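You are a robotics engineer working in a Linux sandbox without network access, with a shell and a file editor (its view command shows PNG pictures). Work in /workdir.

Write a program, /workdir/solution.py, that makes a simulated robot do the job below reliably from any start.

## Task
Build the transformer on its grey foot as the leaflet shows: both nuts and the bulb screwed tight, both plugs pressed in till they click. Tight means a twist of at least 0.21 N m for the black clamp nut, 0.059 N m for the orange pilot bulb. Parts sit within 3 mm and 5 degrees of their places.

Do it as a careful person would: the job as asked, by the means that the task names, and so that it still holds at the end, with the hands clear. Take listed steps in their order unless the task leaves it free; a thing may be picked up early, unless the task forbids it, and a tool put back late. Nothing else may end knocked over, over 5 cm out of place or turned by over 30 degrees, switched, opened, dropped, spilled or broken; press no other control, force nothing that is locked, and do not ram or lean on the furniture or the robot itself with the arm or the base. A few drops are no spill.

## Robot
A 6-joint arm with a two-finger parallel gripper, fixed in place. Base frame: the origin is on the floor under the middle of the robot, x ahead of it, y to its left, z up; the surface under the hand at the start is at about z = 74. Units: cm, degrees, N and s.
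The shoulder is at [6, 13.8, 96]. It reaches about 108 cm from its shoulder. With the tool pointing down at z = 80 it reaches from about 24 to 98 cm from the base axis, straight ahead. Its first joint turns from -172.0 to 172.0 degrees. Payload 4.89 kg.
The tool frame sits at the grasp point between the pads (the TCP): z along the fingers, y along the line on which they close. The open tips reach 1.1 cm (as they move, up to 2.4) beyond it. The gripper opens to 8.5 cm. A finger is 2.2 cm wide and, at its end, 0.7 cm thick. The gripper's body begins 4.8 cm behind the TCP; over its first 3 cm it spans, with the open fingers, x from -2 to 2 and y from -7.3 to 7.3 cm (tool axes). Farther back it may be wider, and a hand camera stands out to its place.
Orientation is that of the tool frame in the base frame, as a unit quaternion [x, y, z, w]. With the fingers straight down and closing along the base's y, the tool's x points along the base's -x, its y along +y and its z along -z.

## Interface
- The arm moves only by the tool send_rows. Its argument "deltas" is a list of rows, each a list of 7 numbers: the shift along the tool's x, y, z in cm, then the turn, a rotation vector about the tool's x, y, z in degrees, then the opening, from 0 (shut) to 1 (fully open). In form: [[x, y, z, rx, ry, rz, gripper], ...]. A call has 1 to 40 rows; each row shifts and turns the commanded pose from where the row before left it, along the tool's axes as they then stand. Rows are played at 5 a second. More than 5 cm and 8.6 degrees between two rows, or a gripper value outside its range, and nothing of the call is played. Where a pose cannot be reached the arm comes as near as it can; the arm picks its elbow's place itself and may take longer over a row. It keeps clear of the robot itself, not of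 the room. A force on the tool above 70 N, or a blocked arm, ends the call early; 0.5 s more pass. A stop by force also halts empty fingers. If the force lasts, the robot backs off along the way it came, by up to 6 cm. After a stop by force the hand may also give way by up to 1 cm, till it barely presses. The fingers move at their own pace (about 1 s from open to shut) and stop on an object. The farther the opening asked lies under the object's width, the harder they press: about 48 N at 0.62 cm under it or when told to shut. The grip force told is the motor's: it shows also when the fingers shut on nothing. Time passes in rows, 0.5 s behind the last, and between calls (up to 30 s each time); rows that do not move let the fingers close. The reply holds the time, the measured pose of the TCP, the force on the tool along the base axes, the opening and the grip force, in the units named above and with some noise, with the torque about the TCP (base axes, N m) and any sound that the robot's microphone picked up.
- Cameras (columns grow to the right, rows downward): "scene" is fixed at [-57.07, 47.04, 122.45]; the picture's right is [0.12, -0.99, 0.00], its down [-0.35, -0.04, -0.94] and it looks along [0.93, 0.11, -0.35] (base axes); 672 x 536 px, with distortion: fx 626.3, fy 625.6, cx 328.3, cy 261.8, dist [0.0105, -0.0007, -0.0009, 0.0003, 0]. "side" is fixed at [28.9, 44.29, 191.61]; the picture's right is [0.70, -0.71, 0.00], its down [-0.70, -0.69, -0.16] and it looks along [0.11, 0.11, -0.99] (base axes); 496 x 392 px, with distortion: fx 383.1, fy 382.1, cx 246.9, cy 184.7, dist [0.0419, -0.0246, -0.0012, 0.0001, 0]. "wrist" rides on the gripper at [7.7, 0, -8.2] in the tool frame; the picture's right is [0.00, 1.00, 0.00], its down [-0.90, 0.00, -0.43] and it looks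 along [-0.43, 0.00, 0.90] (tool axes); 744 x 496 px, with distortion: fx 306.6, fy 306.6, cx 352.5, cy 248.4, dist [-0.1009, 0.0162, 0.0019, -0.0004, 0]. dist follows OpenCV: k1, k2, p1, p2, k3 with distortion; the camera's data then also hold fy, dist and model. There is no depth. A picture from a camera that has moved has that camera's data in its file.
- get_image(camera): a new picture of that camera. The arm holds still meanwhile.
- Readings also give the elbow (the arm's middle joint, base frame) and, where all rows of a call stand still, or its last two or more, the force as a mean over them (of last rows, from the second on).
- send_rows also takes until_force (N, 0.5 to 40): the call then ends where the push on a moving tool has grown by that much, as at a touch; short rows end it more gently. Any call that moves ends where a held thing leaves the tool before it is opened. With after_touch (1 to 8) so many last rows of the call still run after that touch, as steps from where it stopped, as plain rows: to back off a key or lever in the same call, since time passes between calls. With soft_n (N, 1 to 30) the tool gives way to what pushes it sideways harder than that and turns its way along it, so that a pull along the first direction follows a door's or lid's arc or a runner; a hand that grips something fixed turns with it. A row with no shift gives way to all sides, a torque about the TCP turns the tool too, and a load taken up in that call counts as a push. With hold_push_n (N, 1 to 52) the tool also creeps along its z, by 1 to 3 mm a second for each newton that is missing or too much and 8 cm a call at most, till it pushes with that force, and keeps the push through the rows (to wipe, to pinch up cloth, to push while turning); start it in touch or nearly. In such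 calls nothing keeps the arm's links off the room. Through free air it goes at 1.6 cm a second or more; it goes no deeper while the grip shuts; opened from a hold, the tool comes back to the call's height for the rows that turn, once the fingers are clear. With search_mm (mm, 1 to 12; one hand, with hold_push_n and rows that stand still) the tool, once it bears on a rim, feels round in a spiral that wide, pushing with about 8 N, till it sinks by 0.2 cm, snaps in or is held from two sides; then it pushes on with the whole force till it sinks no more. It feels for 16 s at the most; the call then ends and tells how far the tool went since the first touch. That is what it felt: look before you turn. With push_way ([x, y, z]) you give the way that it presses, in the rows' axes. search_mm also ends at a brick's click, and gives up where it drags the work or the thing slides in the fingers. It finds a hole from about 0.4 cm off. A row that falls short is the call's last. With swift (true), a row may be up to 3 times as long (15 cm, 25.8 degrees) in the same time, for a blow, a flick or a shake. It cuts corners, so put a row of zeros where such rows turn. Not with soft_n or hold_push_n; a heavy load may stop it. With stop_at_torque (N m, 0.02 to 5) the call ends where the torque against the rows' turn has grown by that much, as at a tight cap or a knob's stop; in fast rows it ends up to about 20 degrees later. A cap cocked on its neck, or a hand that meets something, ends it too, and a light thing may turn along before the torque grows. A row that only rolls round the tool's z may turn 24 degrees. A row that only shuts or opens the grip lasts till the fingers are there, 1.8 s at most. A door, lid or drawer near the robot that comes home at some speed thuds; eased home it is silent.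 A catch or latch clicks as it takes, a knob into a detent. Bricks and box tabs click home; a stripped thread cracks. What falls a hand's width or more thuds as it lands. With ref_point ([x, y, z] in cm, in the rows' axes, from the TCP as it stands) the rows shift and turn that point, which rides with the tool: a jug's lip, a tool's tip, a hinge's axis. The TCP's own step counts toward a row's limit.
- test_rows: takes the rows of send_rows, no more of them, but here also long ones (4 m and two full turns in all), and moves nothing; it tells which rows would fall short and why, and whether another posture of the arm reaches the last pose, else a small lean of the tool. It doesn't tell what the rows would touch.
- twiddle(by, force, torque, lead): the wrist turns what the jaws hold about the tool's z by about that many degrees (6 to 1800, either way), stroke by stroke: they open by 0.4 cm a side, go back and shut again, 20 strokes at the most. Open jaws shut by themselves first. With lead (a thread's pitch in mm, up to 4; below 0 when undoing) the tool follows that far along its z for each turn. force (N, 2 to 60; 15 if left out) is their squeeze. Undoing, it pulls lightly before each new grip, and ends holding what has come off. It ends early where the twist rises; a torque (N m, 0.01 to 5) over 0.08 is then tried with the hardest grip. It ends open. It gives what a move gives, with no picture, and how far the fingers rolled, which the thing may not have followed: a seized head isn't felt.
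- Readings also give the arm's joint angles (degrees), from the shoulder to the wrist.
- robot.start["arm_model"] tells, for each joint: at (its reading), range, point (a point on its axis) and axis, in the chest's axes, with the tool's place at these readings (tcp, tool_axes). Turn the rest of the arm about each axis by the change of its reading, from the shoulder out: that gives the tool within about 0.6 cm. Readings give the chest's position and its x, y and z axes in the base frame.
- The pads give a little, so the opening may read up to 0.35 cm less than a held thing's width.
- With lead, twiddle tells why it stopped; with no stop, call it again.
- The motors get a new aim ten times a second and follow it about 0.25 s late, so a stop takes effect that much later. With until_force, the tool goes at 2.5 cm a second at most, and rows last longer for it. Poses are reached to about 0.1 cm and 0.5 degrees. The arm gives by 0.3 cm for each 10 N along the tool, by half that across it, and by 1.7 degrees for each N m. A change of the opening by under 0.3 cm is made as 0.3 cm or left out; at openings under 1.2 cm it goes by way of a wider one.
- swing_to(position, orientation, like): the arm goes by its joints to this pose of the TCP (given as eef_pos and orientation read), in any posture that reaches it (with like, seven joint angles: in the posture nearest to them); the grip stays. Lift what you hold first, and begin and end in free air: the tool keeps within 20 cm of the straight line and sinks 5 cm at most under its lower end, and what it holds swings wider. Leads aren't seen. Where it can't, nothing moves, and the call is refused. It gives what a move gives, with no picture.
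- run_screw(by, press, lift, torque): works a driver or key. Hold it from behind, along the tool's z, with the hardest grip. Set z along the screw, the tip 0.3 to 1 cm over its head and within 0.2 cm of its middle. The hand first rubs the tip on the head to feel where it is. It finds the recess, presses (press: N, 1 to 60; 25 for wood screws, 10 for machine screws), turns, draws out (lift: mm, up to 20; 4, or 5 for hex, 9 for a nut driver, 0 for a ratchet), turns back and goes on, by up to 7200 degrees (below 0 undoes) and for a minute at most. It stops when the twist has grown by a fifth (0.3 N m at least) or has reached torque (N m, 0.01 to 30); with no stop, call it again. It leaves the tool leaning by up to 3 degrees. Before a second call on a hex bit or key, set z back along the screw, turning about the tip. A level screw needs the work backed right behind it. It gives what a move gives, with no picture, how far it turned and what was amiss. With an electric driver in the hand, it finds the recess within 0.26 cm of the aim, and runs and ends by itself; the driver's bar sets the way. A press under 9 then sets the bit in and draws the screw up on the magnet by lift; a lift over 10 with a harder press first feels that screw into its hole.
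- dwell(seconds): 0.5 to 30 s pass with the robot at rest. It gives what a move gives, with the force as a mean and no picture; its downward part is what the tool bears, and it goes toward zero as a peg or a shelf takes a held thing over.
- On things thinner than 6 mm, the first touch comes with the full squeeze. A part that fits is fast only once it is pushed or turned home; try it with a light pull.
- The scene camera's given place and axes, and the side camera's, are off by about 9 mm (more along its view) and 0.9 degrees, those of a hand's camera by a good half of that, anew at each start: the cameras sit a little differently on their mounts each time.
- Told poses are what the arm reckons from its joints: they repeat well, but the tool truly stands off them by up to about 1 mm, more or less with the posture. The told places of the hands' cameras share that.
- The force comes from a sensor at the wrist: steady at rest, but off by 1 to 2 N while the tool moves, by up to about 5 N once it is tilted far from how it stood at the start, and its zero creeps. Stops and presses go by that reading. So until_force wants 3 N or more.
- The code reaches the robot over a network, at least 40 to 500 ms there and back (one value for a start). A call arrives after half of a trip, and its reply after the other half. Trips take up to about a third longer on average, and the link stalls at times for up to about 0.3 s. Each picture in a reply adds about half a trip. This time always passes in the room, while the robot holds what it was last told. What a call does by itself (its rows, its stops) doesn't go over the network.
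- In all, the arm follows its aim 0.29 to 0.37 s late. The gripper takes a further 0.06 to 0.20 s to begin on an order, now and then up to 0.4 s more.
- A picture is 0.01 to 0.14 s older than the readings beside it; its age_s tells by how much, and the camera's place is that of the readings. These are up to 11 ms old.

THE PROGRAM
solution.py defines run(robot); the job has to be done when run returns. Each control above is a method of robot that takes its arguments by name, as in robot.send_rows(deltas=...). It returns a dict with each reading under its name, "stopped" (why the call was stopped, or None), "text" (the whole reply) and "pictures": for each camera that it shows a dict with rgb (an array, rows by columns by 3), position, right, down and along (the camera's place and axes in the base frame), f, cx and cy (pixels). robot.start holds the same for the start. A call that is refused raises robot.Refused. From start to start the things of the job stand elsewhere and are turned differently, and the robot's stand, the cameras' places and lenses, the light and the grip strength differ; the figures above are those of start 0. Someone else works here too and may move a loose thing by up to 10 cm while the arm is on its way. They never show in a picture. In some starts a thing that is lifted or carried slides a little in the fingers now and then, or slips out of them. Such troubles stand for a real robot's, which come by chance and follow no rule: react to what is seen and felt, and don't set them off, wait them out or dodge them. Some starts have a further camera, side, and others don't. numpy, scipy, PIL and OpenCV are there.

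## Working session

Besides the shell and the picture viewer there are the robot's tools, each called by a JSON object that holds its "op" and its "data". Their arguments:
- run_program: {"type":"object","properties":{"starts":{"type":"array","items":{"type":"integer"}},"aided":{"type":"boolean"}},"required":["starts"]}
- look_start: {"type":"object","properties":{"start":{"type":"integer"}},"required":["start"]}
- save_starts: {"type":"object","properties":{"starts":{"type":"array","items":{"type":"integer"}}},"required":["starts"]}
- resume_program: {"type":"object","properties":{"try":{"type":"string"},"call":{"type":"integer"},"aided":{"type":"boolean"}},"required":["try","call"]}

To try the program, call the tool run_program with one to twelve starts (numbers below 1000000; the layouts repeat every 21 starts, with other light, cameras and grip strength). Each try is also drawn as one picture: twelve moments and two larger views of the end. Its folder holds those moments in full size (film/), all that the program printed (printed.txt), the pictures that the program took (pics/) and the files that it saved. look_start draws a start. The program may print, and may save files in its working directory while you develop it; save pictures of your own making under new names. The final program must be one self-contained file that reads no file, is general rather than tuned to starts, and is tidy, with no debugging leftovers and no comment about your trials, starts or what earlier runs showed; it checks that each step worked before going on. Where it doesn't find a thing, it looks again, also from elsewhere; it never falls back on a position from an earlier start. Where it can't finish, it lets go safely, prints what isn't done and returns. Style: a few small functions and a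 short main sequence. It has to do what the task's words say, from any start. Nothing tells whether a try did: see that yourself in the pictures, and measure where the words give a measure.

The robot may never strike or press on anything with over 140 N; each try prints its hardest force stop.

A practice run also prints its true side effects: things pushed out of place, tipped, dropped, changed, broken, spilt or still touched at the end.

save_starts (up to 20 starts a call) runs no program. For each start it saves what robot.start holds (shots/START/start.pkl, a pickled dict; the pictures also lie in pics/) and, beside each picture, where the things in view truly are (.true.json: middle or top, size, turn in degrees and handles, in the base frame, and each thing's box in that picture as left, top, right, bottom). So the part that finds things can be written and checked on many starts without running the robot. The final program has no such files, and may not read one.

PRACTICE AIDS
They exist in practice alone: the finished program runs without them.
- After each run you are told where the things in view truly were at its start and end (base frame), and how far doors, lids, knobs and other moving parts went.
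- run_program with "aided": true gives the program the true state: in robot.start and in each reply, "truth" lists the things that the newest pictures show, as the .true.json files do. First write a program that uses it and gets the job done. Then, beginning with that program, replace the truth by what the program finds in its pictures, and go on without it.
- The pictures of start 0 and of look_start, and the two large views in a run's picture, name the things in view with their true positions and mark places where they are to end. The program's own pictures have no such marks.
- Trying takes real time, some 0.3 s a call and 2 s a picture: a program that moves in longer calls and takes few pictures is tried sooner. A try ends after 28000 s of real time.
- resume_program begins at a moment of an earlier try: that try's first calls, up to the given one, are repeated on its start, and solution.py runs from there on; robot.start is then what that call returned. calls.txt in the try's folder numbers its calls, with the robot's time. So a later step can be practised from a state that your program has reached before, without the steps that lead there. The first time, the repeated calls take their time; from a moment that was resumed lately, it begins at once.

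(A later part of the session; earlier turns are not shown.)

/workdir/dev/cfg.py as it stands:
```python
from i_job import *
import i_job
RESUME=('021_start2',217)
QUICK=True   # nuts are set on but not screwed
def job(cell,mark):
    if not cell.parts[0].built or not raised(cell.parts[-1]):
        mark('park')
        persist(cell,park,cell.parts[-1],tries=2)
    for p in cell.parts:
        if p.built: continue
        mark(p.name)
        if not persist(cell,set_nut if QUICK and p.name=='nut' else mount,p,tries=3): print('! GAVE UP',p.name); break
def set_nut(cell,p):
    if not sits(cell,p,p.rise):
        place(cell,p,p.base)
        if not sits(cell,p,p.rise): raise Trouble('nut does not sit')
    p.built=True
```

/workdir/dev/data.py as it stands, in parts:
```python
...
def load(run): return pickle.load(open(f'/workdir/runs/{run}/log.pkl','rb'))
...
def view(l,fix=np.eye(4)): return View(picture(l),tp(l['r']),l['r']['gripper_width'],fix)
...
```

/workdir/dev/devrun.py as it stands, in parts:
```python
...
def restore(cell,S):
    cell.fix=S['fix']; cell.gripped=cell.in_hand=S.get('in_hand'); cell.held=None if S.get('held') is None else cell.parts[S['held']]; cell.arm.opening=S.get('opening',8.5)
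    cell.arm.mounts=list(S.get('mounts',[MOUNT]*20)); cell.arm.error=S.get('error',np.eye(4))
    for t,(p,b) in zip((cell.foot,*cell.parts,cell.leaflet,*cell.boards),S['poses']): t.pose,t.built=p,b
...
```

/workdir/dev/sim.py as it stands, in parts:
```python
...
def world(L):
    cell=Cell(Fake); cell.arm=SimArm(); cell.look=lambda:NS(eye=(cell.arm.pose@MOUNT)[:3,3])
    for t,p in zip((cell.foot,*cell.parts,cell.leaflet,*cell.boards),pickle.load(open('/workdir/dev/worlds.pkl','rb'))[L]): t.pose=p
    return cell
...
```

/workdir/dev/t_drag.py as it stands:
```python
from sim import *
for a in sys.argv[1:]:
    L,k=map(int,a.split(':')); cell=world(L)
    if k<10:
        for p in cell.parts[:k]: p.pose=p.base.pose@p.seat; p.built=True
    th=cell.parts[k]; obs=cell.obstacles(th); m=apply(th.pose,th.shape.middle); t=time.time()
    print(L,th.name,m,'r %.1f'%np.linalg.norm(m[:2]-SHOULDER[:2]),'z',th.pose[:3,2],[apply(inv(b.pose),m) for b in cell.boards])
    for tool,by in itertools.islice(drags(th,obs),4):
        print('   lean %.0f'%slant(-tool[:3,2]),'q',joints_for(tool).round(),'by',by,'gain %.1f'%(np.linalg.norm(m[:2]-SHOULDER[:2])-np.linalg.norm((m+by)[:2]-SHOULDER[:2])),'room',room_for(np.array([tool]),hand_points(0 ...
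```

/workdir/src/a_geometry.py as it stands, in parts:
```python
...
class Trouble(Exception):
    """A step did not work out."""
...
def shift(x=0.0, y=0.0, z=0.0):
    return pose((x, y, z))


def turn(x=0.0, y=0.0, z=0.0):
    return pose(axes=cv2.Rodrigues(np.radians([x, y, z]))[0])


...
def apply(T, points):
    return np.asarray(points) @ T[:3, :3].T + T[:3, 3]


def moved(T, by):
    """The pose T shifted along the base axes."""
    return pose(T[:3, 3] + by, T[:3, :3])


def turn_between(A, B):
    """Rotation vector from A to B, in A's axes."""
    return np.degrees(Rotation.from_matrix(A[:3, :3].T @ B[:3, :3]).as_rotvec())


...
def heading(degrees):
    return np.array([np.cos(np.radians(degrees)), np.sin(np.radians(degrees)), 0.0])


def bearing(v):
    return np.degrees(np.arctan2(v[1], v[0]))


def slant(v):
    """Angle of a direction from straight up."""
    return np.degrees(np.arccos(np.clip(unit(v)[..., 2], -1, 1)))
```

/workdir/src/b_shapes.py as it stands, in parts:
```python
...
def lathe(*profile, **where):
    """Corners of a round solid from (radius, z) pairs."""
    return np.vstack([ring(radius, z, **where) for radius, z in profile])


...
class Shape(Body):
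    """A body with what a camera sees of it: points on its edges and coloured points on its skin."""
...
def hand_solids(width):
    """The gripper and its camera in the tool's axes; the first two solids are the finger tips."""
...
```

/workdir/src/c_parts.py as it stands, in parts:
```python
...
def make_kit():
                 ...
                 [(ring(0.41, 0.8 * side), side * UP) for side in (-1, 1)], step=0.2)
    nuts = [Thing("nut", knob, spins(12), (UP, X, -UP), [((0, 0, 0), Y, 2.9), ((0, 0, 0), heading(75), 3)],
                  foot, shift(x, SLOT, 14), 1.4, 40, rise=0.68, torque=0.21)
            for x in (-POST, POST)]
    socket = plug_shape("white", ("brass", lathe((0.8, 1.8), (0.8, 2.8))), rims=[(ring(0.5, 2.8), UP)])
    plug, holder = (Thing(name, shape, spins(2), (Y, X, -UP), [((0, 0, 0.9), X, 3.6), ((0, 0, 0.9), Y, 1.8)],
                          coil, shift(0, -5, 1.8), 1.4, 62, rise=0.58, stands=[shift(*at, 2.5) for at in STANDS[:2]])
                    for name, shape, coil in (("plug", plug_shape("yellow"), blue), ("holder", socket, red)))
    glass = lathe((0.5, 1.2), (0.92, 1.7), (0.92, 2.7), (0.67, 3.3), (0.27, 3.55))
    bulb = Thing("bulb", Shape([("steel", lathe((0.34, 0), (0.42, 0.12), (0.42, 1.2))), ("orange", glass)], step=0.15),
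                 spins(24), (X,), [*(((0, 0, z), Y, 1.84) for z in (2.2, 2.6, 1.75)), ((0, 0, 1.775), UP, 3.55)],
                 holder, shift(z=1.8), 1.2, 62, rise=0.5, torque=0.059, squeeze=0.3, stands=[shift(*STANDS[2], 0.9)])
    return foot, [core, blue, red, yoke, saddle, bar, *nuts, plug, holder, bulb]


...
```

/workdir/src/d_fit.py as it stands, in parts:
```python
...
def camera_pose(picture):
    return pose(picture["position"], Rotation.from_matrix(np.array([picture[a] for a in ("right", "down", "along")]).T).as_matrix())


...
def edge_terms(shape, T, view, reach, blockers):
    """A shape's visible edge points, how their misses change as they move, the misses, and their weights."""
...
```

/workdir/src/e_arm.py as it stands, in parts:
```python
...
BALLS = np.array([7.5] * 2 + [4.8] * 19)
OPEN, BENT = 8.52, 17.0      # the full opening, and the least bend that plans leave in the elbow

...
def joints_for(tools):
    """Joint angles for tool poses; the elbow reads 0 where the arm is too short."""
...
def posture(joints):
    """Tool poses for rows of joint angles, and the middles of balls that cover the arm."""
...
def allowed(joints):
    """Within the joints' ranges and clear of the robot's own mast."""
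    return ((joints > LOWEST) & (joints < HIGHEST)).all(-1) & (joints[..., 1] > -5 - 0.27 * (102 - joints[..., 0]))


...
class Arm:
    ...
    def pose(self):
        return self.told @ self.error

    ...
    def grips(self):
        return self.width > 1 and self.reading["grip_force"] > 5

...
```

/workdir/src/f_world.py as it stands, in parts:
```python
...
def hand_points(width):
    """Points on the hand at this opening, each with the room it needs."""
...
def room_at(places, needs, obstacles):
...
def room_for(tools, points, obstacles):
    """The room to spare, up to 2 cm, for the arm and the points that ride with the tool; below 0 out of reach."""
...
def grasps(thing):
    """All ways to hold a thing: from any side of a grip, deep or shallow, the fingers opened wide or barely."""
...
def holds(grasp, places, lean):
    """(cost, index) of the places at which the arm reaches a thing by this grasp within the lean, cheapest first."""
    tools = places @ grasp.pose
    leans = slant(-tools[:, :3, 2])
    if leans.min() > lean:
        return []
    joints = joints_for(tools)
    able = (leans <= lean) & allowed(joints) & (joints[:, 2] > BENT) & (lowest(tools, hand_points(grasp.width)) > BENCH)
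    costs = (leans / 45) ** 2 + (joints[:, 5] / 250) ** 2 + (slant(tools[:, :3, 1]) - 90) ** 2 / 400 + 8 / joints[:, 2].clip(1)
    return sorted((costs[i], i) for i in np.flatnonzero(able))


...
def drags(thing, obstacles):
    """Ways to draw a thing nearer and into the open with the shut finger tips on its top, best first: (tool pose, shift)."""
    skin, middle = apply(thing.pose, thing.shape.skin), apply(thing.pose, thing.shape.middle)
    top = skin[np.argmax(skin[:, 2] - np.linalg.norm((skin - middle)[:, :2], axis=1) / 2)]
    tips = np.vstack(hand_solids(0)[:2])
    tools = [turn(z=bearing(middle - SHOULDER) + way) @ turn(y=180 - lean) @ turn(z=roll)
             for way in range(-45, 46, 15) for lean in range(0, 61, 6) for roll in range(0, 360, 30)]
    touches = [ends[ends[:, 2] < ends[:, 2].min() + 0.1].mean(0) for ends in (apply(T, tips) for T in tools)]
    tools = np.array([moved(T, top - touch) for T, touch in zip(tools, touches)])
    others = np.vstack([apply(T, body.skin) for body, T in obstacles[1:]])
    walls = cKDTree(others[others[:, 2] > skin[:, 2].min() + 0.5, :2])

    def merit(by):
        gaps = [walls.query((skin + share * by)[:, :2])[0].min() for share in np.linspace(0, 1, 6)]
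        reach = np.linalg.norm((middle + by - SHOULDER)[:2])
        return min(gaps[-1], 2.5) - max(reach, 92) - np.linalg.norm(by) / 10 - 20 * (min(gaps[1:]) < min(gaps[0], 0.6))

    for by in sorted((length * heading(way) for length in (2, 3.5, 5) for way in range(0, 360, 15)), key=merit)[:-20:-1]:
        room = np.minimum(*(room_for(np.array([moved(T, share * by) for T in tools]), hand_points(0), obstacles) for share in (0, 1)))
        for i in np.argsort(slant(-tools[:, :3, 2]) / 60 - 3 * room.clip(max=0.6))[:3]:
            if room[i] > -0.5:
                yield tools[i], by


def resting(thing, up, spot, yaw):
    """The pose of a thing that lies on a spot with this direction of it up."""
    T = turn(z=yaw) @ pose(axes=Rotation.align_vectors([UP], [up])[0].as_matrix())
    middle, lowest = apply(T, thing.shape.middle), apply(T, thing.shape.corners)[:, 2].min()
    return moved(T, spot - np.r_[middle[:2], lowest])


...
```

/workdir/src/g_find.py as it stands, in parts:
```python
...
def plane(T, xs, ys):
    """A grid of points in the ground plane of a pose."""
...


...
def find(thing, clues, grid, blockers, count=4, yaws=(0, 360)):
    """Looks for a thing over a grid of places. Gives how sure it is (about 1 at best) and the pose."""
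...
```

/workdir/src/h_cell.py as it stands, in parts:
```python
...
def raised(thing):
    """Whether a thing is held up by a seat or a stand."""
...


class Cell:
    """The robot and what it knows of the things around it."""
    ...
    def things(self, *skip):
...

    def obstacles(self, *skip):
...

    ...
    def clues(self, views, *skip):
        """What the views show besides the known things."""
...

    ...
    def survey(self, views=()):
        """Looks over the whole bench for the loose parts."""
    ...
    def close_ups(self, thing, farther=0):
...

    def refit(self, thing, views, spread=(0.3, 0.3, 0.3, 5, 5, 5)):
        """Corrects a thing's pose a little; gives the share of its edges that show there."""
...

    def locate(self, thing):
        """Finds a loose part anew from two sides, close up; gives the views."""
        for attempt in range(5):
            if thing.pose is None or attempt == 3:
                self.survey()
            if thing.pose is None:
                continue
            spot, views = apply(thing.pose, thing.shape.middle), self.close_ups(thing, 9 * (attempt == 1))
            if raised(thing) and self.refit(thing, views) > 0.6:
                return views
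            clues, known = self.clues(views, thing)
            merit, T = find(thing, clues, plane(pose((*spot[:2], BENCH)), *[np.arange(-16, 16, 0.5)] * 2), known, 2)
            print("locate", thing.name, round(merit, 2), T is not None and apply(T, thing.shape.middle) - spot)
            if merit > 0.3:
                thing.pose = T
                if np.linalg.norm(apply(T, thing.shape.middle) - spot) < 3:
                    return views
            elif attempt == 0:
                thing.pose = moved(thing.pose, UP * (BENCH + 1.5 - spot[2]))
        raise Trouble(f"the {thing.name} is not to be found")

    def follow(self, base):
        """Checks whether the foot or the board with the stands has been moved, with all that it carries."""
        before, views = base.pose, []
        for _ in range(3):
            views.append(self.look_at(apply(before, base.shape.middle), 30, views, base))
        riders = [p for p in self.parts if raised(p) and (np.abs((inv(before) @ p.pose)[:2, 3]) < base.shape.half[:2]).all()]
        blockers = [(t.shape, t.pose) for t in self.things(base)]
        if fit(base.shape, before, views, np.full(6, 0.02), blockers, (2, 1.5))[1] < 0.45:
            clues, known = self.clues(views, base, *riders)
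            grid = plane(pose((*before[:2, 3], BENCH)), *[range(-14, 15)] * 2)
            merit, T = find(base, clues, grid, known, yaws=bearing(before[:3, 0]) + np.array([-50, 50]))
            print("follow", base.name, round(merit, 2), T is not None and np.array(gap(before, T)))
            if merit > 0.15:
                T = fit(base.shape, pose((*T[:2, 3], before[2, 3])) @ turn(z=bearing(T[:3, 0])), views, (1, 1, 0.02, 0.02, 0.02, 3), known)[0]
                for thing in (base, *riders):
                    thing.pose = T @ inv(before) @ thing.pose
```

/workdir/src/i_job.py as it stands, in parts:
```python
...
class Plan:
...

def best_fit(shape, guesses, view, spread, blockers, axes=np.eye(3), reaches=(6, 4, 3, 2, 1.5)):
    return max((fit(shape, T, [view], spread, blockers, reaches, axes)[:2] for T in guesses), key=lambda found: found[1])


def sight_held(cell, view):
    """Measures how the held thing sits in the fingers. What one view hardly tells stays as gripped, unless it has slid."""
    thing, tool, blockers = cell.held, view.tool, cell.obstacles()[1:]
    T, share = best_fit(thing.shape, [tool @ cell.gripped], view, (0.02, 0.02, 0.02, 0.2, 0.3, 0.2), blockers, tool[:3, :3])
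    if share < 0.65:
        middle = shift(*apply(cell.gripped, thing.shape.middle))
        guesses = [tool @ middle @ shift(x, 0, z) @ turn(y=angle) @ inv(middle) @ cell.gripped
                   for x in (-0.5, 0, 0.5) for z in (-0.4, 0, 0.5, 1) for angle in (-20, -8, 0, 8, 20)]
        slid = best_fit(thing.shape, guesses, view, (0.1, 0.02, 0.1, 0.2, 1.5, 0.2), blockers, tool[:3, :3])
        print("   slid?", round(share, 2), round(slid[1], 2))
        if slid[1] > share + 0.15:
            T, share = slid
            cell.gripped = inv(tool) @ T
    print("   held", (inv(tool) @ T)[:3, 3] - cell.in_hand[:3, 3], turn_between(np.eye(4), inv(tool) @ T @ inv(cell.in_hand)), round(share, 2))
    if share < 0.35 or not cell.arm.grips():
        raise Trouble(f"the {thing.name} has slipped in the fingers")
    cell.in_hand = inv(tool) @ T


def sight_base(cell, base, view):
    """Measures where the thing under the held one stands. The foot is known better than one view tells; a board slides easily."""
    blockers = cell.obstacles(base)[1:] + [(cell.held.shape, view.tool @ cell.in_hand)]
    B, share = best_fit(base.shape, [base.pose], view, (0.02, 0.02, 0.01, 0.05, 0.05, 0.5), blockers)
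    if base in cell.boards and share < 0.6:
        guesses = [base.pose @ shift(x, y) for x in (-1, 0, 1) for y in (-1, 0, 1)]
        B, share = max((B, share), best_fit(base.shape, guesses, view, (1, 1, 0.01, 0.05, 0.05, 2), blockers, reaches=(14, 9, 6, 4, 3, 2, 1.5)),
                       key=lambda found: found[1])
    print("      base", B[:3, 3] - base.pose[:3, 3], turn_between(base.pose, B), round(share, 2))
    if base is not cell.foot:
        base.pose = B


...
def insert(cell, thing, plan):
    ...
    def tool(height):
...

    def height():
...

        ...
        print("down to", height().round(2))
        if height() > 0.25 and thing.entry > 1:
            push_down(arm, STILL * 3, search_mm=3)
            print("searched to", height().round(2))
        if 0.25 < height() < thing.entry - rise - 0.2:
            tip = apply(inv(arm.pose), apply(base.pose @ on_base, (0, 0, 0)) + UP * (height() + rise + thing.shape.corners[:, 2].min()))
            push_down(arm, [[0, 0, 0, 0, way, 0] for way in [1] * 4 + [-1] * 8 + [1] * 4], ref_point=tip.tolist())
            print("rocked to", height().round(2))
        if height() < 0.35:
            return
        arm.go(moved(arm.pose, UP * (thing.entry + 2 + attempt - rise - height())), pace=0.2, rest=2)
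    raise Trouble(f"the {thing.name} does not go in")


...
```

```bash
cd /workdir/dev && cat > t.py <<'EOF'
from data import *
from devrun import restore
from i_job import *
def V(D,cell,n):
    l=[l for l in D['log'] if l['n']==n and l['cam']=='wrist'][0]; v=view(l,cell.fix); tool=camera_pose(l['pic'])@inv(np.mean(cell.arm.mounts,axis=0)); v.tool=tool; v.hand=(v.hand[0],tool); return v
sets=[];held=[]
for run,mark,groups,hm,n,dp,da in (('022_start2',217,[((219,221,224),None),((252,254,257),(53.3,11,75))],274,263,(-.23,.02,.39),7.87),('021_start0',32,[((34,36,39),None)],57,45,(-.18,0,.44),7.73)):
    D=load(run); cell=Cell(Fake); restore(cell,D['states'][mark]); th=cell.parts[-1]
    for ns,spot in groups:
        vs=[V(D,cell,k) for k in ns]; clues,known=cell.clues(vs,th); spot=apply(th.pose,th.shape.middle) if spot is None else np.array(spot)
        m,T=find(th,clues,plane(pose((*spot[:2],BENCH)),*[np.arange(-8,8,.5)]*2),known,2); sets.append((vs,T,[(t.shape,t.pose) for t in cell.things(th)]))
    restore(cell,D['states'][hm]); held.append((V(D,cell,n),pose(cell.in_hand[:3,3]-dp,(turn(y=-da)@cell.in_hand)[:3,:3])))
def shape(p):
    rb,z0,z1,z2,z3,z4,z5,r,r4,r5=p
    return Shape([("steel",lathe((rb-.08,z0),(rb,z0+.12),(rb,z1),sides=24)),("orange",lathe((.5,z1),(r,z2),(r,z3),(r4,z4),(r5,z5),sides=24))],step=.1)
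def rate(p,show=False):
    S=shape(p); tot=0; out=[]
    for vs,T,bl in sets:
        T2=fit(S,T,vs,(.3,.3,.3,5,5,5),bl,(2,1.5,1.5))[0]
        m=np.concatenate([(lambda t:t[3]*np.exp(-t[2]**2/.5))(edge_terms(S,T2,v,1.5,bl)) for v in vs]); tot+=m.mean(); out.append(round(m.mean(),2))
    for v,G in held:
        T2,sh,_=fit(S,v.tool@G,[v],(.1,.02,.1,.2,.5,.2),(),(4,3,2,1.5),v.tool[:3,:3]); t=edge_terms(S,T2,v,1.5,()); m=(t[3]*np.exp(-t[2]**2/.5)).mean(); tot+=m*.5
        out.append((round(m,2),round(sh,2),(inv(v.tool)@T2)[:3,3]-G[:3,3]))
    if show: print(np.array(p),*out,flush=True)
    return tot
p=np.array([.42,0,1.2,1.7,2.7,3.3,3.55,.92,.67,.27]); best=rate(p,True)
for it in range(3):
    for i in range(len(p)):
        for d in (.03,-.03):
            while True:
                q=p.copy(); q[i]+=d*(.5 if i in(0,7) else 1); r=rate(q)
                if r<=best+.002: break
                p,best=q,r
    rate(p,True)
EOF
OMP_NUM_THREADS=1 python t.py
```

```text
[0.42 0.   1.2  1.7  2.7  3.3  3.55 0.92 0.67 0.27] 0.65 0.67 0.76 (np.float64(0.5), np.float64(0.59), array([-0.1 ,  0.01,  0.14])) (np.float64(0.44), np.float64(0.64), array([-0.05,  0.  ,  0.22]))
[0.45 0.03 1.26 1.73 2.73 3.3  3.55 0.92 0.67 0.27] 0.69 0.67 0.75 (np.float64(0.73), np.float64(0.91), array([-0.11,  0.03,  0.15])) (np.float64(0.72), np.float64(0.86), array([-0.07,  0.01,  0.25]))
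[0.45 0.03 1.26 1.73 2.73 3.3  3.55 0.92 0.67 0.27] 0.69 0.67 0.75 (np.float64(0.73), np.float64(0.91), array([-0.11,  0.03,  0.15])) (np.float64(0.72), np.float64(0.86), array([-0.07,  0.01,  0.25]))
[0.45 0.03 1.26 1.73 2.73 3.3  3.55 0.92 0.67 0.27] 0.69 0.67 0.75 (np.float64(0.73), np.float64(0.91), array([-0.11,  0.03,  0.15])) (np.float64(0.72), np.float64(0.86), array([-0.07,  0.01,  0.25]))
```

```bash
cd /workdir && cat > dev/ed.py <<'EOF'
def sub(path, a, b):
    path='/workdir/'+path; s=open(path).read(); assert s.count(a)==1,(path,a,s.count(a)); open(path,'w').write(s.replace(a,b))
def between(path,a,b,new):
    path='/workdir/'+path; s=open(path).read(); i=s.index(a); j=s.index(b,i) if b else len(s); open(path,'w').write(s[:i]+new+s[j:])
A,B,C,D,E,F,G,H,I=('src/'+n+'.py' for n in 'a_geometry b_shapes c_parts d_fit e_arm f_world g_find h_cell i_job'.split())
EOF
cd dev && python - <<'EOF'
from ed import *
sub(C,'lathe((0.5, 1.2), (0.92, 1.7), (0.92, 2.7), (0.67, 3.3), (0.27, 3.55))','lathe((0.5, 1.25), (0.92, 1.72), (0.92, 2.72), (0.67, 3.3), (0.27, 3.55))')
sub(C,'lathe((0.34, 0), (0.42, 0.12), (0.42, 1.2))','lathe((0.37, 0.02), (0.45, 0.14), (0.45, 1.25))')
sub(E,'8.52, 17.0 ','8.52, 11.0 ')
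sub(F,'+ 8 / joints[:, 2].clip(1)','+ 14 / joints[:, 2].clip(1)')
sub(F,'if room[i] > -0.5:','if room[i] > 0.25:')
between(I,'def best_fit(','def sight_base','''def best_fit(shape, guesses, view, spread, blockers, axes=np.eye(3), reaches=(6, 4, 3, 2, 1.5)):
    """The pose that fits best, and its share of edges; among about equal ones, that nearest to the first guess."""
    middle = shift(*shape.middle)
    fits = [fit(shape, T, [view], spread, blockers, reaches, axes)[:2] for T in guesses]
    return max(fits, key=lambda found: found[1] - np.dot(gap(found[0] @ middle, guesses[0] @ middle), (0.12, 0.006)))


def sight_held(cell, view):
    """Measures how the held thing sits in the fingers. What one view hardly tells stays as gripped, unless it has slid."""
    thing, tool, blockers = cell.held, view.tool, cell.obstacles()[1:]
    T, share = best_fit(thing.shape, [tool @ cell.gripped], view, (0.02, 0.02, 0.02, 0.2, 0.3, 0.2), blockers, tool[:3, :3])
    if share < 0.65:
        middle = shift(*apply(cell.gripped, thing.shape.middle))
        guesses = [tool @ middle @ shift(x, 0, z) @ turn(y=angle) @ inv(middle) @ cell.gripped
                   for x in (0, -0.5, 0.5) for z in (0, -0.4, 0.5, 1) for angle in (0, -20, -8, 8, 20)]
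        slid = best_fit(thing.shape, guesses, view, (0.1, 0.02, 0.1, 0.2, 1.5, 0.2), blockers, tool[:3, :3])
        print("   slid?", round(share, 2), round(slid[1], 2))
        if slid[1] > share + 0.15:
            T, share = slid
            cell.gripped = inv(tool) @ T
    print("   held", (inv(tool) @ T)[:3, 3] - cell.in_hand[:3, 3], turn_between(np.eye(4), inv(tool) @ T @ inv(cell.in_hand)), round(share, 2))
    if share < 0.35 or not cell.arm.grips():
        raise Trouble(f"the {thing.name} has slipped in the fingers")
    cell.in_hand = inv(tool) @ T


''')
sub(I,'for x in (-1, 0, 1) for y in (-1, 0, 1)]','for x in (0, -1, 1) for y in (0, -1, 1)]')
sub(I,'''        if height() < 0.35:
            return
''','''        if -0.4 - rise < height() < 0.35:
            return
''')
between(H,'    def locate(','    def follow(','''    def locate(self, thing):
        """Finds a loose part anew from two sides, close up, and again if it has moved; gives the views."""
        misses = 0
        for _ in range(8):
            if thing.pose is None or misses == 3:
                self.survey()
            if thing.pose is None:
                break
            spot, views = apply(thing.pose, thing.shape.middle), self.close_ups(thing, 9 * (misses == 1))
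            if raised(thing) and self.refit(thing, views) > 0.6:
                return views
            clues, known = self.clues(views, thing)
            merit, T = find(thing, clues, plane(pose((*spot[:2], BENCH)), *[np.arange(-16, 16, 0.5)] * 2), known, 2)
            print("locate", thing.name, round(merit, 2), T is not None and apply(T, thing.shape.middle) - spot)
            misses += merit < 0.3
            if merit >= 0.3:
                thing.pose = T
                sunk = apply(T, thing.shape.corners)[:, 2].min() < BENCH - 0.35
                if not sunk and np.linalg.norm(apply(T, thing.shape.middle) - spot) < (0.6 if thing.name == "bulb" else 3):
                    return views
            elif misses == 1:
                thing.pose = moved(thing.pose, UP * (BENCH + 1.5 - spot[2]))
        raise Trouble(f"the {thing.name} is not to be found")

''')
from data import *
W=pickle.load(open('worlds.pkl','rb')); S=load('022_start2')['states']; p=S[max(S)]['poses'][8][0]; print(p)
W[2][8]=p; pickle.dump(W,open('worlds.pkl','wb'))
EOF
OMP_NUM_THREADS=1 python t_drag.py 2:7 3:9 17:7; OMP_NUM_THREADS=1 python sim.py 2 17
```

```text
[[  0.88   0.47   0.   109.26]
 [ -0.47   0.88   0.01  26.07]
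 [  0.    -0.01   1.    74.91]
 [  0.     0.     0.     1.  ]]
2 nut [109.26  26.07  74.91] r 106.5 z [0.   0.01 1.  ] [array([60.67, 30.43,  0.96]), array([-6.61, 28.9 ,  1.  ])]
3 holder [74.81 76.93 74.99] r 103.2 z [ 0.81  0.58 -0.03] [array([70.73, -2.48,  0.82]), array([ 8.26, 18.02,  1.05])]
   lean 30 q [ 40.  83.  17. 130.  86. -97.] by [-4.83  1.29  0.  ] gain 2.2 room [1.09] way True 0.8s
   lean 30 q [ 40.  84.  14. 128.  86.  -7.] by [-4.83  1.29  0.  ] gain 2.2 room [0.66] way True 0.9s
   lean 30 q [  38.   84.   14.  126.   78. -112.] by [-4.83  1.29  0.  ] gain 2.2 room [0.74] way True 0.9s
   lean 30 q [ 40.  84.  14. 128.  86.  -7.] by [-5.  0.  0.] gain 3.3 room [0.66] way True 1.6s
17 nut [66.28 84.53 74.83] r 103.8 z [ 0.   -0.01  1.  ] [array([65.73, 17.56,  0.88]), array([-0.55, 31.02,  0.88])]
   lean 54 q [  37.   89.   16.  137.   44. -109.] by [-2.5  -4.33  0.  ] gain 5.0 room [1.11] way True 0.8s
   lean 60 q [  36.   91.   16.  144.   39. -105.] by [-2.5  -4.33  0.  ] gain 5.0 room [1.23] way True 0.8s
   lean 60 q [ 36.  91.  16. 144.  39.  75.] by [-2.5  -4.33  0.  ] gain 5.0 room [1.03] way True 0.9s
   lean 54 q [  37.   89.   16.  137.   44. -109.] by [-3.54 -3.54  0.  ] gain 4.9 room [1.11] way True 1.6s
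L2 |park B2/0c1.0(20s) S60/30c0.7 |core 0/0 |blue 1/0 |red  9/0 |yoke 0/0 |sadd 6/0 |bar 18/0 |nut 0/0 |nut !! no drag |plug 45/45c3.0 |hold 27/45c3.0 |bulb 15/15
L17 |park S36/52c1.5(14s) |core B37/52c1.1 0/0 |blue B7/8(7s) 0/0 |red  0/0 |yoke 7/0 |sadd 2/0 |bar 3/0 |nut 29/37c3.1 |nut DRAG1.1(10s) 38/37c1.5 |plug 45/45c1.5 |hold B1/0(7s) 45/45c1.5 |bulb 0/0
```

```bash
cd /workdir/dev && cat > t.py <<'EOF'
from sim import *
L,k=2,7; cell=world(L)
for p in cell.parts[:k]: p.pose=p.base.pose@p.seat; p.built=True
th=cell.parts[k]; obs=cell.obstacles(th); names=['room']+[t.name for t in cell.things(th)]
middle=apply(th.pose,th.shape.middle); tips=np.vstack(hand_solids(0)[:2])
for off in (0,1.0):
  top=middle+UP*.75-off*heading(bearing(middle-SHOULDER))
  P=[(way,lean,roll) for way in range(-60,61,5) for lean in range(30,76,2) for roll in range(0,360,30)]
  tools=[turn(z=bearing(middle-SHOULDER)+w)@turn(y=180-l)@turn(z=r) for w,l,r in P]
  tools=np.array([moved(T,top-(e:=apply(T,tips))[e[:,2]<e[:,2].min()+.1].mean(0)) for T in tools]); q=joints_for(tools)
  ok=allowed(q)&(q[:,2]>8); tools,q,P=tools[ok],q[ok],np.array(P)[ok]
  r=room_for(tools,hand_points(0),obs); print('off',off)
  for i in np.argsort(-r)[:8]:
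    b=posture(q[[i]])[1]; print(P[i],q[i].round(),r[i].round(2),'arm',{n:round(float(room_at(b,BALLS,[o])[0]),1) for n,o in zip(names,obs) if room_at(b,BALLS,[o])[0]<min(1.9,room_at(b,BALLS,[])[0]-.01)},'bench',room_at(b,BALLS,[]).round(1),'hand',room_at(apply(tools[i],hand_points(0)[:,:3])[None],hand_points(0)[:,3],obs).round(1))
EOF
OMP_NUM_THREADS=1 python t.py
```

```text
off 0
[ 25  58 240] [  -1.   93.   14.  157.   57. -144.] 0.45 arm {'holder': 0.8, 'bulb': 1.6, 'board': 1.8} bench [2.] hand [0.5]
[ 25  56 240] [  -1.   92.   13.  154.   58. -145.] 0.43 arm {'holder': 1.5} bench [2.] hand [0.4]
[ 25  54 240] [  -1.   92.   12.  151.   59. -146.] 0.33 arm {} bench [2.] hand [0.4]
[ 30  56 300] [ -1.  92.  13. 151.  54. -89.] 0.25 arm {'holder': 1.9} bench [2.] hand [0.2]
[ 30  58 300] [ -1.  93.  13. 154.  53. -88.] 0.25 arm {'holder': 1.1, 'bulb': 1.8} bench [2.] hand [0.2]
[ 25  58 270] [  -1.   91.   18.  160.   57. -114.] 0.22 arm {'holder': 0.6, 'bulb': 1.2, 'board': 1.4} bench [2.] hand [0.2]
[25 54 60] [ -1.  92.  12. 151.  59.  34.] 0.14 arm {} bench [2.] hand [0.1]
[25 56 60] [ -1.  92.  13. 154.  58.  35.] 0.11 arm {'holder': 1.5} bench [2.] hand [0.1]
off 1.0
[ 30  56 270] [  -2.   89.   21.  155.   53. -120.] 1.35 arm {'holder': 1.8} bench [2.] hand [1.3]
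[ 30  54 270] [  -1.   88.   20.  152.   55. -121.] 1.21 arm {} bench [2.] hand [1.2]
[ 30  52 270] [  -1.   88.   20.  149.   56. -122.] 1.07 arm {} bench [2.] hand [1.1]
[30 56 90] [ -2.  89.  21. 155.  53.  60.] 1.06 arm {'holder': 1.8} bench [2.] hand [1.1]
[ 30  54 240] [  -2.   90.   16.  150.   55. -151.] 1.02 arm {} bench [2.] hand [1.]
[30 54 60] [ -2.  90.  16. 150.  55.  29.] 1.02 arm {} bench [2.] hand [1.]
[ 30  56 240] [  -2.   90.   17.  153.   53. -150.] 1.02 arm {} bench [2.] hand [1.]
[30 56 60] [ -2.  90.  17. 153.  53.  30.] 1.02 arm {} bench [2.] hand [1.]
```

```bash
cd /workdir/dev && python - <<'EOF'
from ed import *
between(F,'def drags(','def resting(','''def presses(thing, obstacles):
    """Tool poses with the shut finger tips on a thing's top, best first."""
    skin, middle = apply(thing.pose, thing.shape.skin), apply(thing.pose, thing.shape.middle)
    outward, tips = bearing(middle - SHOULDER), np.vstack(hand_solids(0)[:2])
    top = np.r_[middle[:2], skin[np.linalg.norm((skin - middle)[:, :2], axis=1) < 1, 2].max()]
    tools, costs = [], []
    for way, lean, roll in itertools.product(range(-40, 41, 10), range(0, 61, 4), range(0, 360, 30)):
        T = turn(z=outward + way) @ turn(y=180 - lean) @ turn(z=roll)
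        ends = apply(T, tips)
        touch = ends[ends[:, 2] < ends[:, 2].min() + 0.1].mean(0)
        tools += [moved(T, top - touch - nearer * heading(outward)) for nearer in (0, 0.6)]
        costs += [lean / 60, lean / 60 + 0.5]
    room = room_for(np.array(tools), hand_points(0), obstacles)
    return np.array([tools[i] for i in np.argsort(costs - 3 * room.clip(max=1.2))[:40] if room[i] > 0.3]).reshape(-1, 4, 4)


def drags(thing, obstacles):
    """Ways to draw a thing nearer and into the open, best first: (tool pose, shift)."""
    skin, middle = apply(thing.pose, thing.shape.skin), apply(thing.pose, thing.shape.middle)
    others = np.vstack([apply(T, body.skin) for body, T in obstacles[1:]])
    walls, tools = cKDTree(others[others[:, 2] > skin[:, 2].min() + 0.5, :2]), presses(thing, obstacles)

    def drawback(by):
        gaps = [walls.query((skin + share * by)[:, :2])[0].min() for share in np.linspace(0, 1, 6)]
        reach = np.linalg.norm((middle + by - SHOULDER)[:2])
        return max(reach, 92) - min(gaps[-1], 2.5) + np.linalg.norm(by) / 10 + 20 * (min(gaps[1:]) < min(gaps[0], 0.6))

    for by in sorted((length * heading(way) for length in (2, 3.5, 5) for way in range(0, 360, 15)), key=drawback)[:25]:
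        for tool in tools:
            if room_for(np.array([moved(tool, share * by) for share in (0.3, 0.6, 1)]), hand_points(0), obstacles).min() > 0.3:
                yield tool, by


''')
EOF
OMP_NUM_THREADS=1 python t_drag.py 2:7 3:9 17:7; OMP_NUM_THREADS=1 python sim.py 2
```

```text
2 nut [109.26  26.07  74.91] r 106.5 z [0.   0.01 1.  ] [array([60.67, 30.43,  0.96]), array([-6.61, 28.9 ,  1.  ])]
   lean 56 q [  -2.   90.   18.  154.   54. -120.] by [-4.83 -1.29  0.  ] gain 5.0 room [1.07] way True 0.9s
   lean 52 q [  -1.   89.   16.  147.   56. -122.] by [-4.83 -1.29  0.  ] gain 5.0 room [0.8] way True 0.9s
   lean 56 q [ -2.  90.  18. 154.  54.  60.] by [-4.83 -1.29  0.  ] gain 5.0 room [0.79] way True 1.0s
   lean 52 q [ -1.  89.  16. 147.  56.  58.] by [-4.83 -1.29  0.  ] gain 5.0 room [0.53] way True 1.0s
3 holder [74.81 76.93 74.99] r 103.2 z [ 0.81  0.58 -0.03] [array([70.73, -2.48,  0.82]), array([ 8.26, 18.02,  1.05])]
   lean 32 q [ 40.  83.  17. 132.  86.  23.] by [-4.83  1.29  0.  ] gain 2.2 room [1.58] way True 1.7s
   lean 32 q [ 40.  82.  19. 133.  85.  -7.] by [-4.83  1.29  0.  ] gain 2.2 room [1.22] way True 1.8s
   lean 32 q [ 38.  83.  18. 131.  80. -17.] by [-4.83  1.29  0.  ] gain 2.2 room [1.3] way True 1.8s
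   lean 32 q [ 38.  83.  18. 131.  80. 163.] by [-4.83  1.29  0.  ] gain 2.2 room [1.3] way True 1.9s
17 nut [66.28 84.53 74.83] r 103.8 z [ 0.   -0.01  1.  ] [array([65.73, 17.56,  0.88]), array([-0.55, 31.02,  0.88])]
   lean 48 q [ 38.  87.  16. 135.  52. 165.] by [-2.5  -4.33  0.  ] gain 5.0 room [1.2] way True 1.4s
   lean 48 q [ 38.  87.  16. 135.  52. -15.] by [-2.5  -4.33  0.  ] gain 5.0 room [1.2] way True 1.5s
   lean 52 q [ 38.  87.  19. 141.  49. 167.] by [-2.5  -4.33  0.  ] gain 5.0 room [1.24] way True 1.5s
   lean 52 q [ 38.  87.  19. 141.  49. -13.] by [-2.5  -4.33  0.  ] gain 5.0 room [1.22] way True 1.6s
L2 |park B2/0c1.0(20s) S60/30c0.7 |core 0/0 |blue 1/0 |red  9/0 |yoke 0/0 |sadd 6/0 |bar 18/0 |nut 0/0 |nut DRAG1.1(5s) B52/38c3.0(8s) 60/30 |plug 45/45c3.0 |hold 27/45c3.0 |bulb 15/15
```

```bash
cd /workdir && sed -i "s/^RESUME=.*/RESUME=('022_start2',274)/" dev/cfg.py
```

```text
(no output)
```

{"op": "resume_program", "data": {"try": "runs/022_start2", "call": 274}}

```text
start 2: the program ran to its end; ended at 752 s after 80 calls; force stops 0; side effects: none; picture: runs/023_start2/film.png
truly, at the start (base frame, cm): transformer foot middle [73.4, 28.5, 81.3], turned -32.0 degrees; iron core middle [46.7, 33.3, 78.8], turned 41.0 degrees; blue coil middle [51.3, 16.9, 76.6], turned 155.0 degrees; red coil middle [86.3, -14.3, 77.3], turned -161.0 degrees; iron yoke middle [63.2, 41.5, 75.0], turned -158.0 degrees; rubber saddle middle [28.4, 55.2, 74.7], turned -26.0 degrees; clamp bar middle [53.1, 55.5, 76.2], turned -44.0 degrees; black clamp nut middle [63.8, 15.5, 74.8], turned -157.0 degrees; black clamp nut middle [109.2, 25.4, 74.8], turned -169.0 degrees; yellow link plug middle [64.2, 0.7, 74.9], turned -108.0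 degrees; white bulb holder middle [82.8, 2.2, 75.1], turned 66.0 degrees; orange pilot bulb middle [87.2, -4.6, 75.8], turned 36.0 degrees; left transformer parts board middle [44.7, 46.9, 74.8], turned -44.0 degrees
truly, at the end (base frame, cm): transformer foot middle [73.4, 28.5, 81.3], turned -32.0 degrees; iron core middle [73.9, 29.3, 79.7], turned -32.0 degrees; blue coil middle [69.9, 29.6, 80.4], turned -32.0 degrees; red coil middle [75.8, 25.9, 80.4], turned -33.0 degrees; iron yoke middle [74.0, 29.4, 84.6], turned 147.0 degrees; rubber saddle middle [73.9, 29.5, 85.5], turned -33.0 degrees; clamp bar middle [73.9, 29.4, 86.7], turned -32.0 degrees; black clamp nut middle [67.0, 33.7, 88.8], turned 167.0 degrees; black clamp nut middle [110.0, 26.1, 74.8], turned -169.0 degrees; yellow link plug middle [64.2, 0.7, 74.9], turned -108.0 degrees; white bulb holder middle [82.3, 2.3, 75.1], turned 64.0 degrees; orange pilot bulb middle [99.0, -11.8, 76.7], turned -77.0 degrees; right transformer parts board middle [96.8, -1.6, 75.2], turned -32.0 degrees; transformer leaflet middle [89.1, 42.5, 87.3], turned -45.0 degrees
! Trouble: there is no way to take the nut.
! Trouble: there is no way to take the nut.
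! Trouble: there is no way to take the nut.
! GAVE UP nut
```

```bash
cd /workdir && python dev/sum.py 023; grep -v " pic " runs/023_start2/log.txt | cut -c1-200 | head -50
```

```text
023_start2: | nut@274 DRAG (nut 1.08 [5.15 1.51 0.04]) DRAG (nut 1.06 [5.27 1.62 0.01]) (nut 0.44 [-0.03  0.09  0.01])
      [! Trouble: there is no way to take the nut.]
      [! Trouble: there is no way to take the nut.]
      [! Trouble: there is no way to take the nut.]
      [! GAVE UP nut] | end@354 t=142
== nut 274 t=0
  #275 589s 10  p=100.18 22.02 87.24 F=1.2 -0.9 0.8 M=0.07 0.16 0.08 w=3.44/0  
  #277 592s 7  p=104.87 15.64 86.53 F=0.3 -0.4 -0.8 M=0.05 0.02 0.02 w=3.44/0 q3=18.6/18.5  
locate nut 1.1 [-0.26  0.14  0.17]
drag nut [-4.83 -1.29  0.  ] lean 52.0 [  -1.   89.   18.  148.   56. -122.] [1.14]
  #279 600s 2  p=104.87 15.65 86.54 F=0.5 -0.5 -1.0 M=0.08 0.00 0.01 w=0.0/36 q3=18.7/18.5  
  #280 602s 6  p=107.65 24.27 79.65 F=1.2 -1.8 -0.0 M=0.15 0.13 0.25 w=0.0/36 q3=19.5/19.4  
  #282 605s 6 until_force=4 p=107.65 24.27 77.61 F=1.0 -1.3 0.2 M=0.07 0.11 0.16 w=0.0/35 q3=17.4/17.4 stopped in row 6: touch 
  #283 609s 17 hold_push_n=7 p=102.92 22.91 75.99 F=4.3 -0.9 4.8 M=0.22 -0.01 0.15 w=0.0/35  
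  #284 611s 6  p=102.82 22.92 78.56 F=1.1 -1.7 -0.8 M=0.22 0.03 0.18 w=0.0/36  
  #285 612s 5  p=100.31 19.61 82.05 F=0.3 -0.7 -1.4 M=0.15 0.05 0.09 w=0.0/35  
  #287 619s 29  p=102.08 17.98 81.60 F=0.6 -0.7 -0.9 M=0.13 0.04 0.05 w=0.0/36  
locate nut 1.08 [5.15 1.51 0.04]
  #289 622s 6  p=104.12 17.79 87.74 F=0.6 -0.8 -1.1 M=0.13 0.03 0.06 w=0.0/35 q3=23.0/23.1  
  #291 626s 17  p=98.88 23.02 86.47 F=1.3 -1.3 0.6 M=0.11 0.25 0.13 w=0.0/35  
locate nut 0.57 [ 0.03  0.11 -0.05]
drag nut [-4.83 -1.29  0.  ] lean 56.0 [  -2.   91.   15.  152.   54. -120.] [1.01]
  #293 634s 2  p=98.88 23.01 86.45 F=1.4 -1.2 0.5 M=0.06 0.22 0.10 w=0.0/36  
  #294 638s 20  p=107.86 24.56 79.65 F=1.3 -1.9 -0.6 M=0.17 0.06 0.25 w=0.0/36 q3=18.5/18.3  
  #296 640s 6 until_force=4 p=107.88 24.55 77.55 F=1.1 -1.7 0.0 M=0.14 0.05 0.17 w=0.0/36 q3=15.3/15.3 stopped in row 6: touch 
  #297 644s 17 hold_push_n=7 p=103.18 23.27 76.45 F=4.6 0.6 7.7 M=-0.37 0.47 0.38 w=0.0/35  
  #298 646s 6  p=103.07 23.23 78.99 F=0.8 -1.6 -0.9 M=0.13 0.00 0.15 w=0.0/35  
  #299 648s 5  p=100.57 19.93 82.01 F=0.5 -0.7 -1.7 M=0.12 0.05 0.06 w=0.0/35  
  #301 655s 29  p=102.38 18.29 81.69 F=0.5 -0.9 -1.1 M=0.14 0.00 0.06 w=0.0/35 q3=34.3/34.3  
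locate nut 1.06 [5.27 1.62 0.01]
  #303 658s 6  p=104.73 18.26 87.65 F=0.4 -0.8 -1.1 M=0.17 0.02 0.07 w=0.0/35 q3=18.0/17.7  
  #305 662s 17  p=99.28 23.44 86.34 F=0.9 -1.3 0.5 M=0.09 0.19 0.07 w=0.0/35  
locate nut 0.44 [-0.03  0.09  0.01]
! Trouble: there is no way to take the nut.
  #307 669s 2  p=99.28 23.43 86.34 F=1.2 -1.1 0.5 M=0.08 0.18 0.07 w=0.0/35  
  #308 670s 5  p=96.19 22.62 90.25 F=0.9 -1.1 0.3 M=0.05 0.19 0.07 w=0.0/36  
  #309 672s 3 until_force=25 p=96.21 22.61 91.24 F=1.0 -1.2 0.1 M=0.10 0.15 0.07 w=0.0/35  
  #310 673s 2 until_force=10 p=96.21 22.61 91.23 F=1.0 -1.0 0.4 M=0.06 0.15 0.05 w=0.0/35  
  #311 675s 9  p=70.93 27.55 101.14 F=-0.7 0.4 0.1 M=-0.08 0.07 0.00 w=0.0/36  
  #313 679s 14  p=74.47 26.30 101.35 F=-0.5 0.5 0.2 M=-0.10 -0.08 0.01 w=0.0/35  
  #315 682s 8  p=70.26 14.87 95.79 F=0.3 -0.5 -1.0 M=0.10 0.05 0.04 w=0.0/36  
  #317 684s 10  p=100.36 22.46 86.94 F=1.7 -1.0 0.8 M=0.01 0.15 0.07 w=0.0/35  
  #319 687s 7  p=104.87 16.44 86.41 F=0.3 -0.0 -1.0 M=0.10 0.00 0.03 w=0.0/35 q3=18.8/18.6  
locate nut 1.11 [-0.   -0.04  0.  ]
! Trouble: there is no way to take the nut.
  #321 694s 2  p=104.88 16.45 86.43 F=0.6 -0.3 -1.2 M=0.09 0.05 0.05 w=0.0/35 q3=18.8/18.5  
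  #322 695s 5  p=103.20 13.72 90.29 F=0.3 -0.7 -1.3 M=0.09 0.01 0.02 w=0.0/36 q3=28.5/28.4  
  #323 697s 3 until_force=25 p=103.20 13.74 91.32 F=0.9 -0.3 -1.7 M=0.14 0.02 0.06 w=0.0/36 q3=27.8/27.6  
  #324 698s 2 until_force=10 p=103.20 13.74 91.31 F=0.7 -0.5 -1.6 M=0.17 0.02 0.07 w=0.0/36 q3=27.8/27.6  
  #325 701s 10  p=74.42 26.07 101.39 F=-0.8 0.2 -0.0 M=-0.01 0.01 -0.01 w=0.0/35  
  #327 703s 9  p=66.12 28.75 100.10 F=0.5 -0.3 1.1 M=0.02 0.18 -0.04 w=0.0/36  
  #329 707s 14  p=64.83 32.09 99.21 F=0.3 -0.1 0.9 M=0.01 0.08 -0.02 w=0.0/35  
  #331 710s 7  p=46.01 23.58 100.13 F=-0.8 0.4 -0.1 M=-0.10 0.03 -0.01 w=0.0/36  
  #333 713s 11  p=24.96 42.99 100.11 F=-0.6 0.8 0.1 M=-0.07 0.01 0.01 w=0.0/35  
  #335 715s 9  p=48.39 61.87 100.22 F=0.1 1.0 0.2 M=-0.12 -0.04 -0.01 w=0.0/35  
```

```bash
cd /workdir/dev && cat > t.py <<'EOF'
from sim import *
import json,glob
for L in range(21):
    T={}
    for f in glob.glob(f'/workdir/shots/{L}/pics/*.true.json'):
        d=json.load(open(f))
        for t in (d if isinstance(d,list) else d['things']): T[t['name'],tuple(t['centre'])]=t
    print(L,len(T),[(t['name'].split()[-1],round(np.hypot(t['centre'][0]-6,t['centre'][1]),1),t['centre'][2],t.get('tilt')) for t in T.values() if np.hypot(t['centre'][0]-6,t['centre'][1])>96 and t['name'].split()[-1] not in('board','leaflet','T-shirt')])
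L,k=2,7; cell=world(L)
for p in cell.parts[:k]: p.pose=p.base.pose@p.seat; p.built=True
th=cell.parts[k]; th.pose=moved(th.pose,np.array([109.2,25.4,74.8])-th.pose[:3,3])
for name,obs in (('all',cell.obstacles(th)),('furniture',cell.obstacles(th,*cell.parts[8:])),('bare',cell.obstacles(th,*cell.parts[8:],*cell.boards))):
  R=[]; A=np.array([th.pose@t for t in th.twins])
  for g in grasps(th):
    for c,i in holds(g,A,80):
        tool=A[i]@g.pose; R.append((room_for(np.array([tool]),hand_points(g.opening),obs)[0],g.cost,slant(-tool[:3,2]),bearing(tool[:3,2])-bearing(th.pose[:3,3]-SHOULDER),joints_for(tool)[2]))
  R=np.array(sorted(R,reverse=True)); print(name,len(R)); print(R[:4]); print(R[R[:,1]<2][:2])
EOF
OMP_NUM_THREADS=1 python t.py
```

```text
0 13 []
1 14 []
2 13 [('nut', np.float64(106.3), 74.8, 0)]
3 13 [('holder', np.float64(103.3), 74.9, 90)]
4 12 [('coil', np.float64(103.4), 77.5, 0), ('holder', np.float64(104.7), 75.8, 90)]
5 13 []
6 13 [('nut', np.float64(103.6), 75.7, 0)]
7 13 [('nut', np.float64(101.9), 75.7, 0)]
8 13 []
9 13 []
10 12 []
11 13 [('bulb', np.float64(103.8), 74.9, 90)]
12 12 []
13 14 []
14 13 []
15 13 []
16 12 [('coil', np.float64(103.0), 76.6, 0), ('nut', np.float64(104.4), 75.7, 0)]
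17 14 [('nut', np.float64(103.8), 74.8, 0), ('nut', np.float64(103.3), 75.0, 15)]
18 14 [('coil', np.float64(98.8), 76.6, 0)]
19 13 []
20 13 []
all 40
[[-1.55  3.   44.62 17.83 20.87]
 [-1.55  3.   44.62 17.83 20.87]
 [-1.66  4.   44.62 17.83 20.87]
 [-1.66  4.   44.62 17.83 20.87]]
[[-1.94  1.4  59.62 18.02 21.86]
 [-1.94  1.4  59.62 18.02 21.86]]
furniture 40
[[-1.55  3.   44.62 17.83 20.87]
 [-1.55  3.   44.62 17.83 20.87]
 [-1.66  4.   44.62 17.83 20.87]
 [-1.66  4.   44.62 17.83 20.87]]
[[-1.94  1.4  59.62 18.02 21.86]
 [-1.94  1.4  59.62 18.02 21.86]]
bare 40
[[-1.55  3.   44.62 17.83 20.87]
 [-1.55  3.   44.62 17.83 20.87]
 [-1.66  4.   44.62 17.83 20.87]
 [-1.66  4.   44.62 17.83 20.87]]
[[-1.94  1.4  59.62 18.02 21.86]
 [-1.94  1.4  59.62 18.02 21.86]]
```

```bash
cd /workdir/dev && cat > t.py <<'EOF'
from sim import *
L,k=2,7; cell=world(L)
for p in cell.parts[:k]: p.pose=p.base.pose@p.seat; p.built=True
th=cell.parts[k]; th.pose=moved(th.pose,np.array([109.2,25.4,74.8])-th.pose[:3,3]); obs=cell.obstacles(th); names=['room']+[t.name for t in cell.things(th)]
print(apply(inv(cell.leaflet.pose),th.pose[:3,3]))
R=[]; A=np.array([th.pose@t for t in th.twins])
for g in grasps(th):
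    for c,i in holds(g,A,80):
        tool=A[i]@g.pose; q=joints_for(tool); b=posture(q[None])[1]; P=hand_points(g.opening); h=apply(tool,P[:,:3])[None]
        R.append('%.1f lean %.0f way %.0f %s arm %s hand %s'%(g.cost,slant(-tool[:3,2]),bearing(tool[:3,2])-bearing(th.pose[:3,3]-SHOULDER),q.round(),{n:round(float(room_at(b,BALLS,[o])[0]),1) for n,o in zip(names,obs) if room_at(b,BALLS,[o])[0]<.5},{n:round(float(room_at(h,P[:,3],[o])[0]),1) for n,o in zip(names,obs) if room_at(h,P[:,3],[o])[0]<0}))
print('\n'.join(sorted(set(R))[::2]))
EOF
OMP_NUM_THREADS=1 python t.py
```

```text
[27.04  0.44  0.8 ]
1.4 lean 45 way -12 [  8.  90.  12. 148.  94.   4.] arm {'foot': -2.7, 'red coil': 0.4, 'bar': -3.5} hand {'room': -4.2}
1.4 lean 45 way 18 [  2.  90.  12. 143.  69. 157.] arm {} hand {'room': -2.0}
1.4 lean 60 way 18 [  0.  91.  22. 168.  63. 162.] arm {'holder': -1.3, 'bulb': -0.1, 'board': -0.7} hand {'room': -1.9}
2.4 lean 45 way -12 [  8.  90.  12. 148.  94.   4.] arm {'foot': -2.7, 'red coil': 0.4, 'bar': -3.5} hand {'room': -4.0}
2.4 lean 45 way 18 [  2.  90.  12. 143.  69. 157.] arm {} hand {'room': -2.0}
2.4 lean 60 way 18 [  0.  91.  22. 168.  63. 162.] arm {'holder': -1.3, 'bulb': -0.1, 'board': -0.7} hand {'room': -2.0}
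3.0 lean 45 way -12 [  8.  86.  22. 153.  94.   4.] arm {'foot': -3.5, 'red coil': -0.4, 'bar': -4.3} hand {'room': -4.8}
3.0 lean 45 way 18 [  1.  86.  21. 147.  69. 157.] arm {} hand {'room': -1.9}
4.0 lean 45 way -12 [  8.  86.  22. 153.  94.   4.] arm {'foot': -3.5, 'red coil': -0.4, 'bar': -4.3} hand {'room': -4.6}
4.0 lean 45 way 18 [  1.  86.  21. 147.  69. 157.] arm {} hand {'room': -1.8}
```

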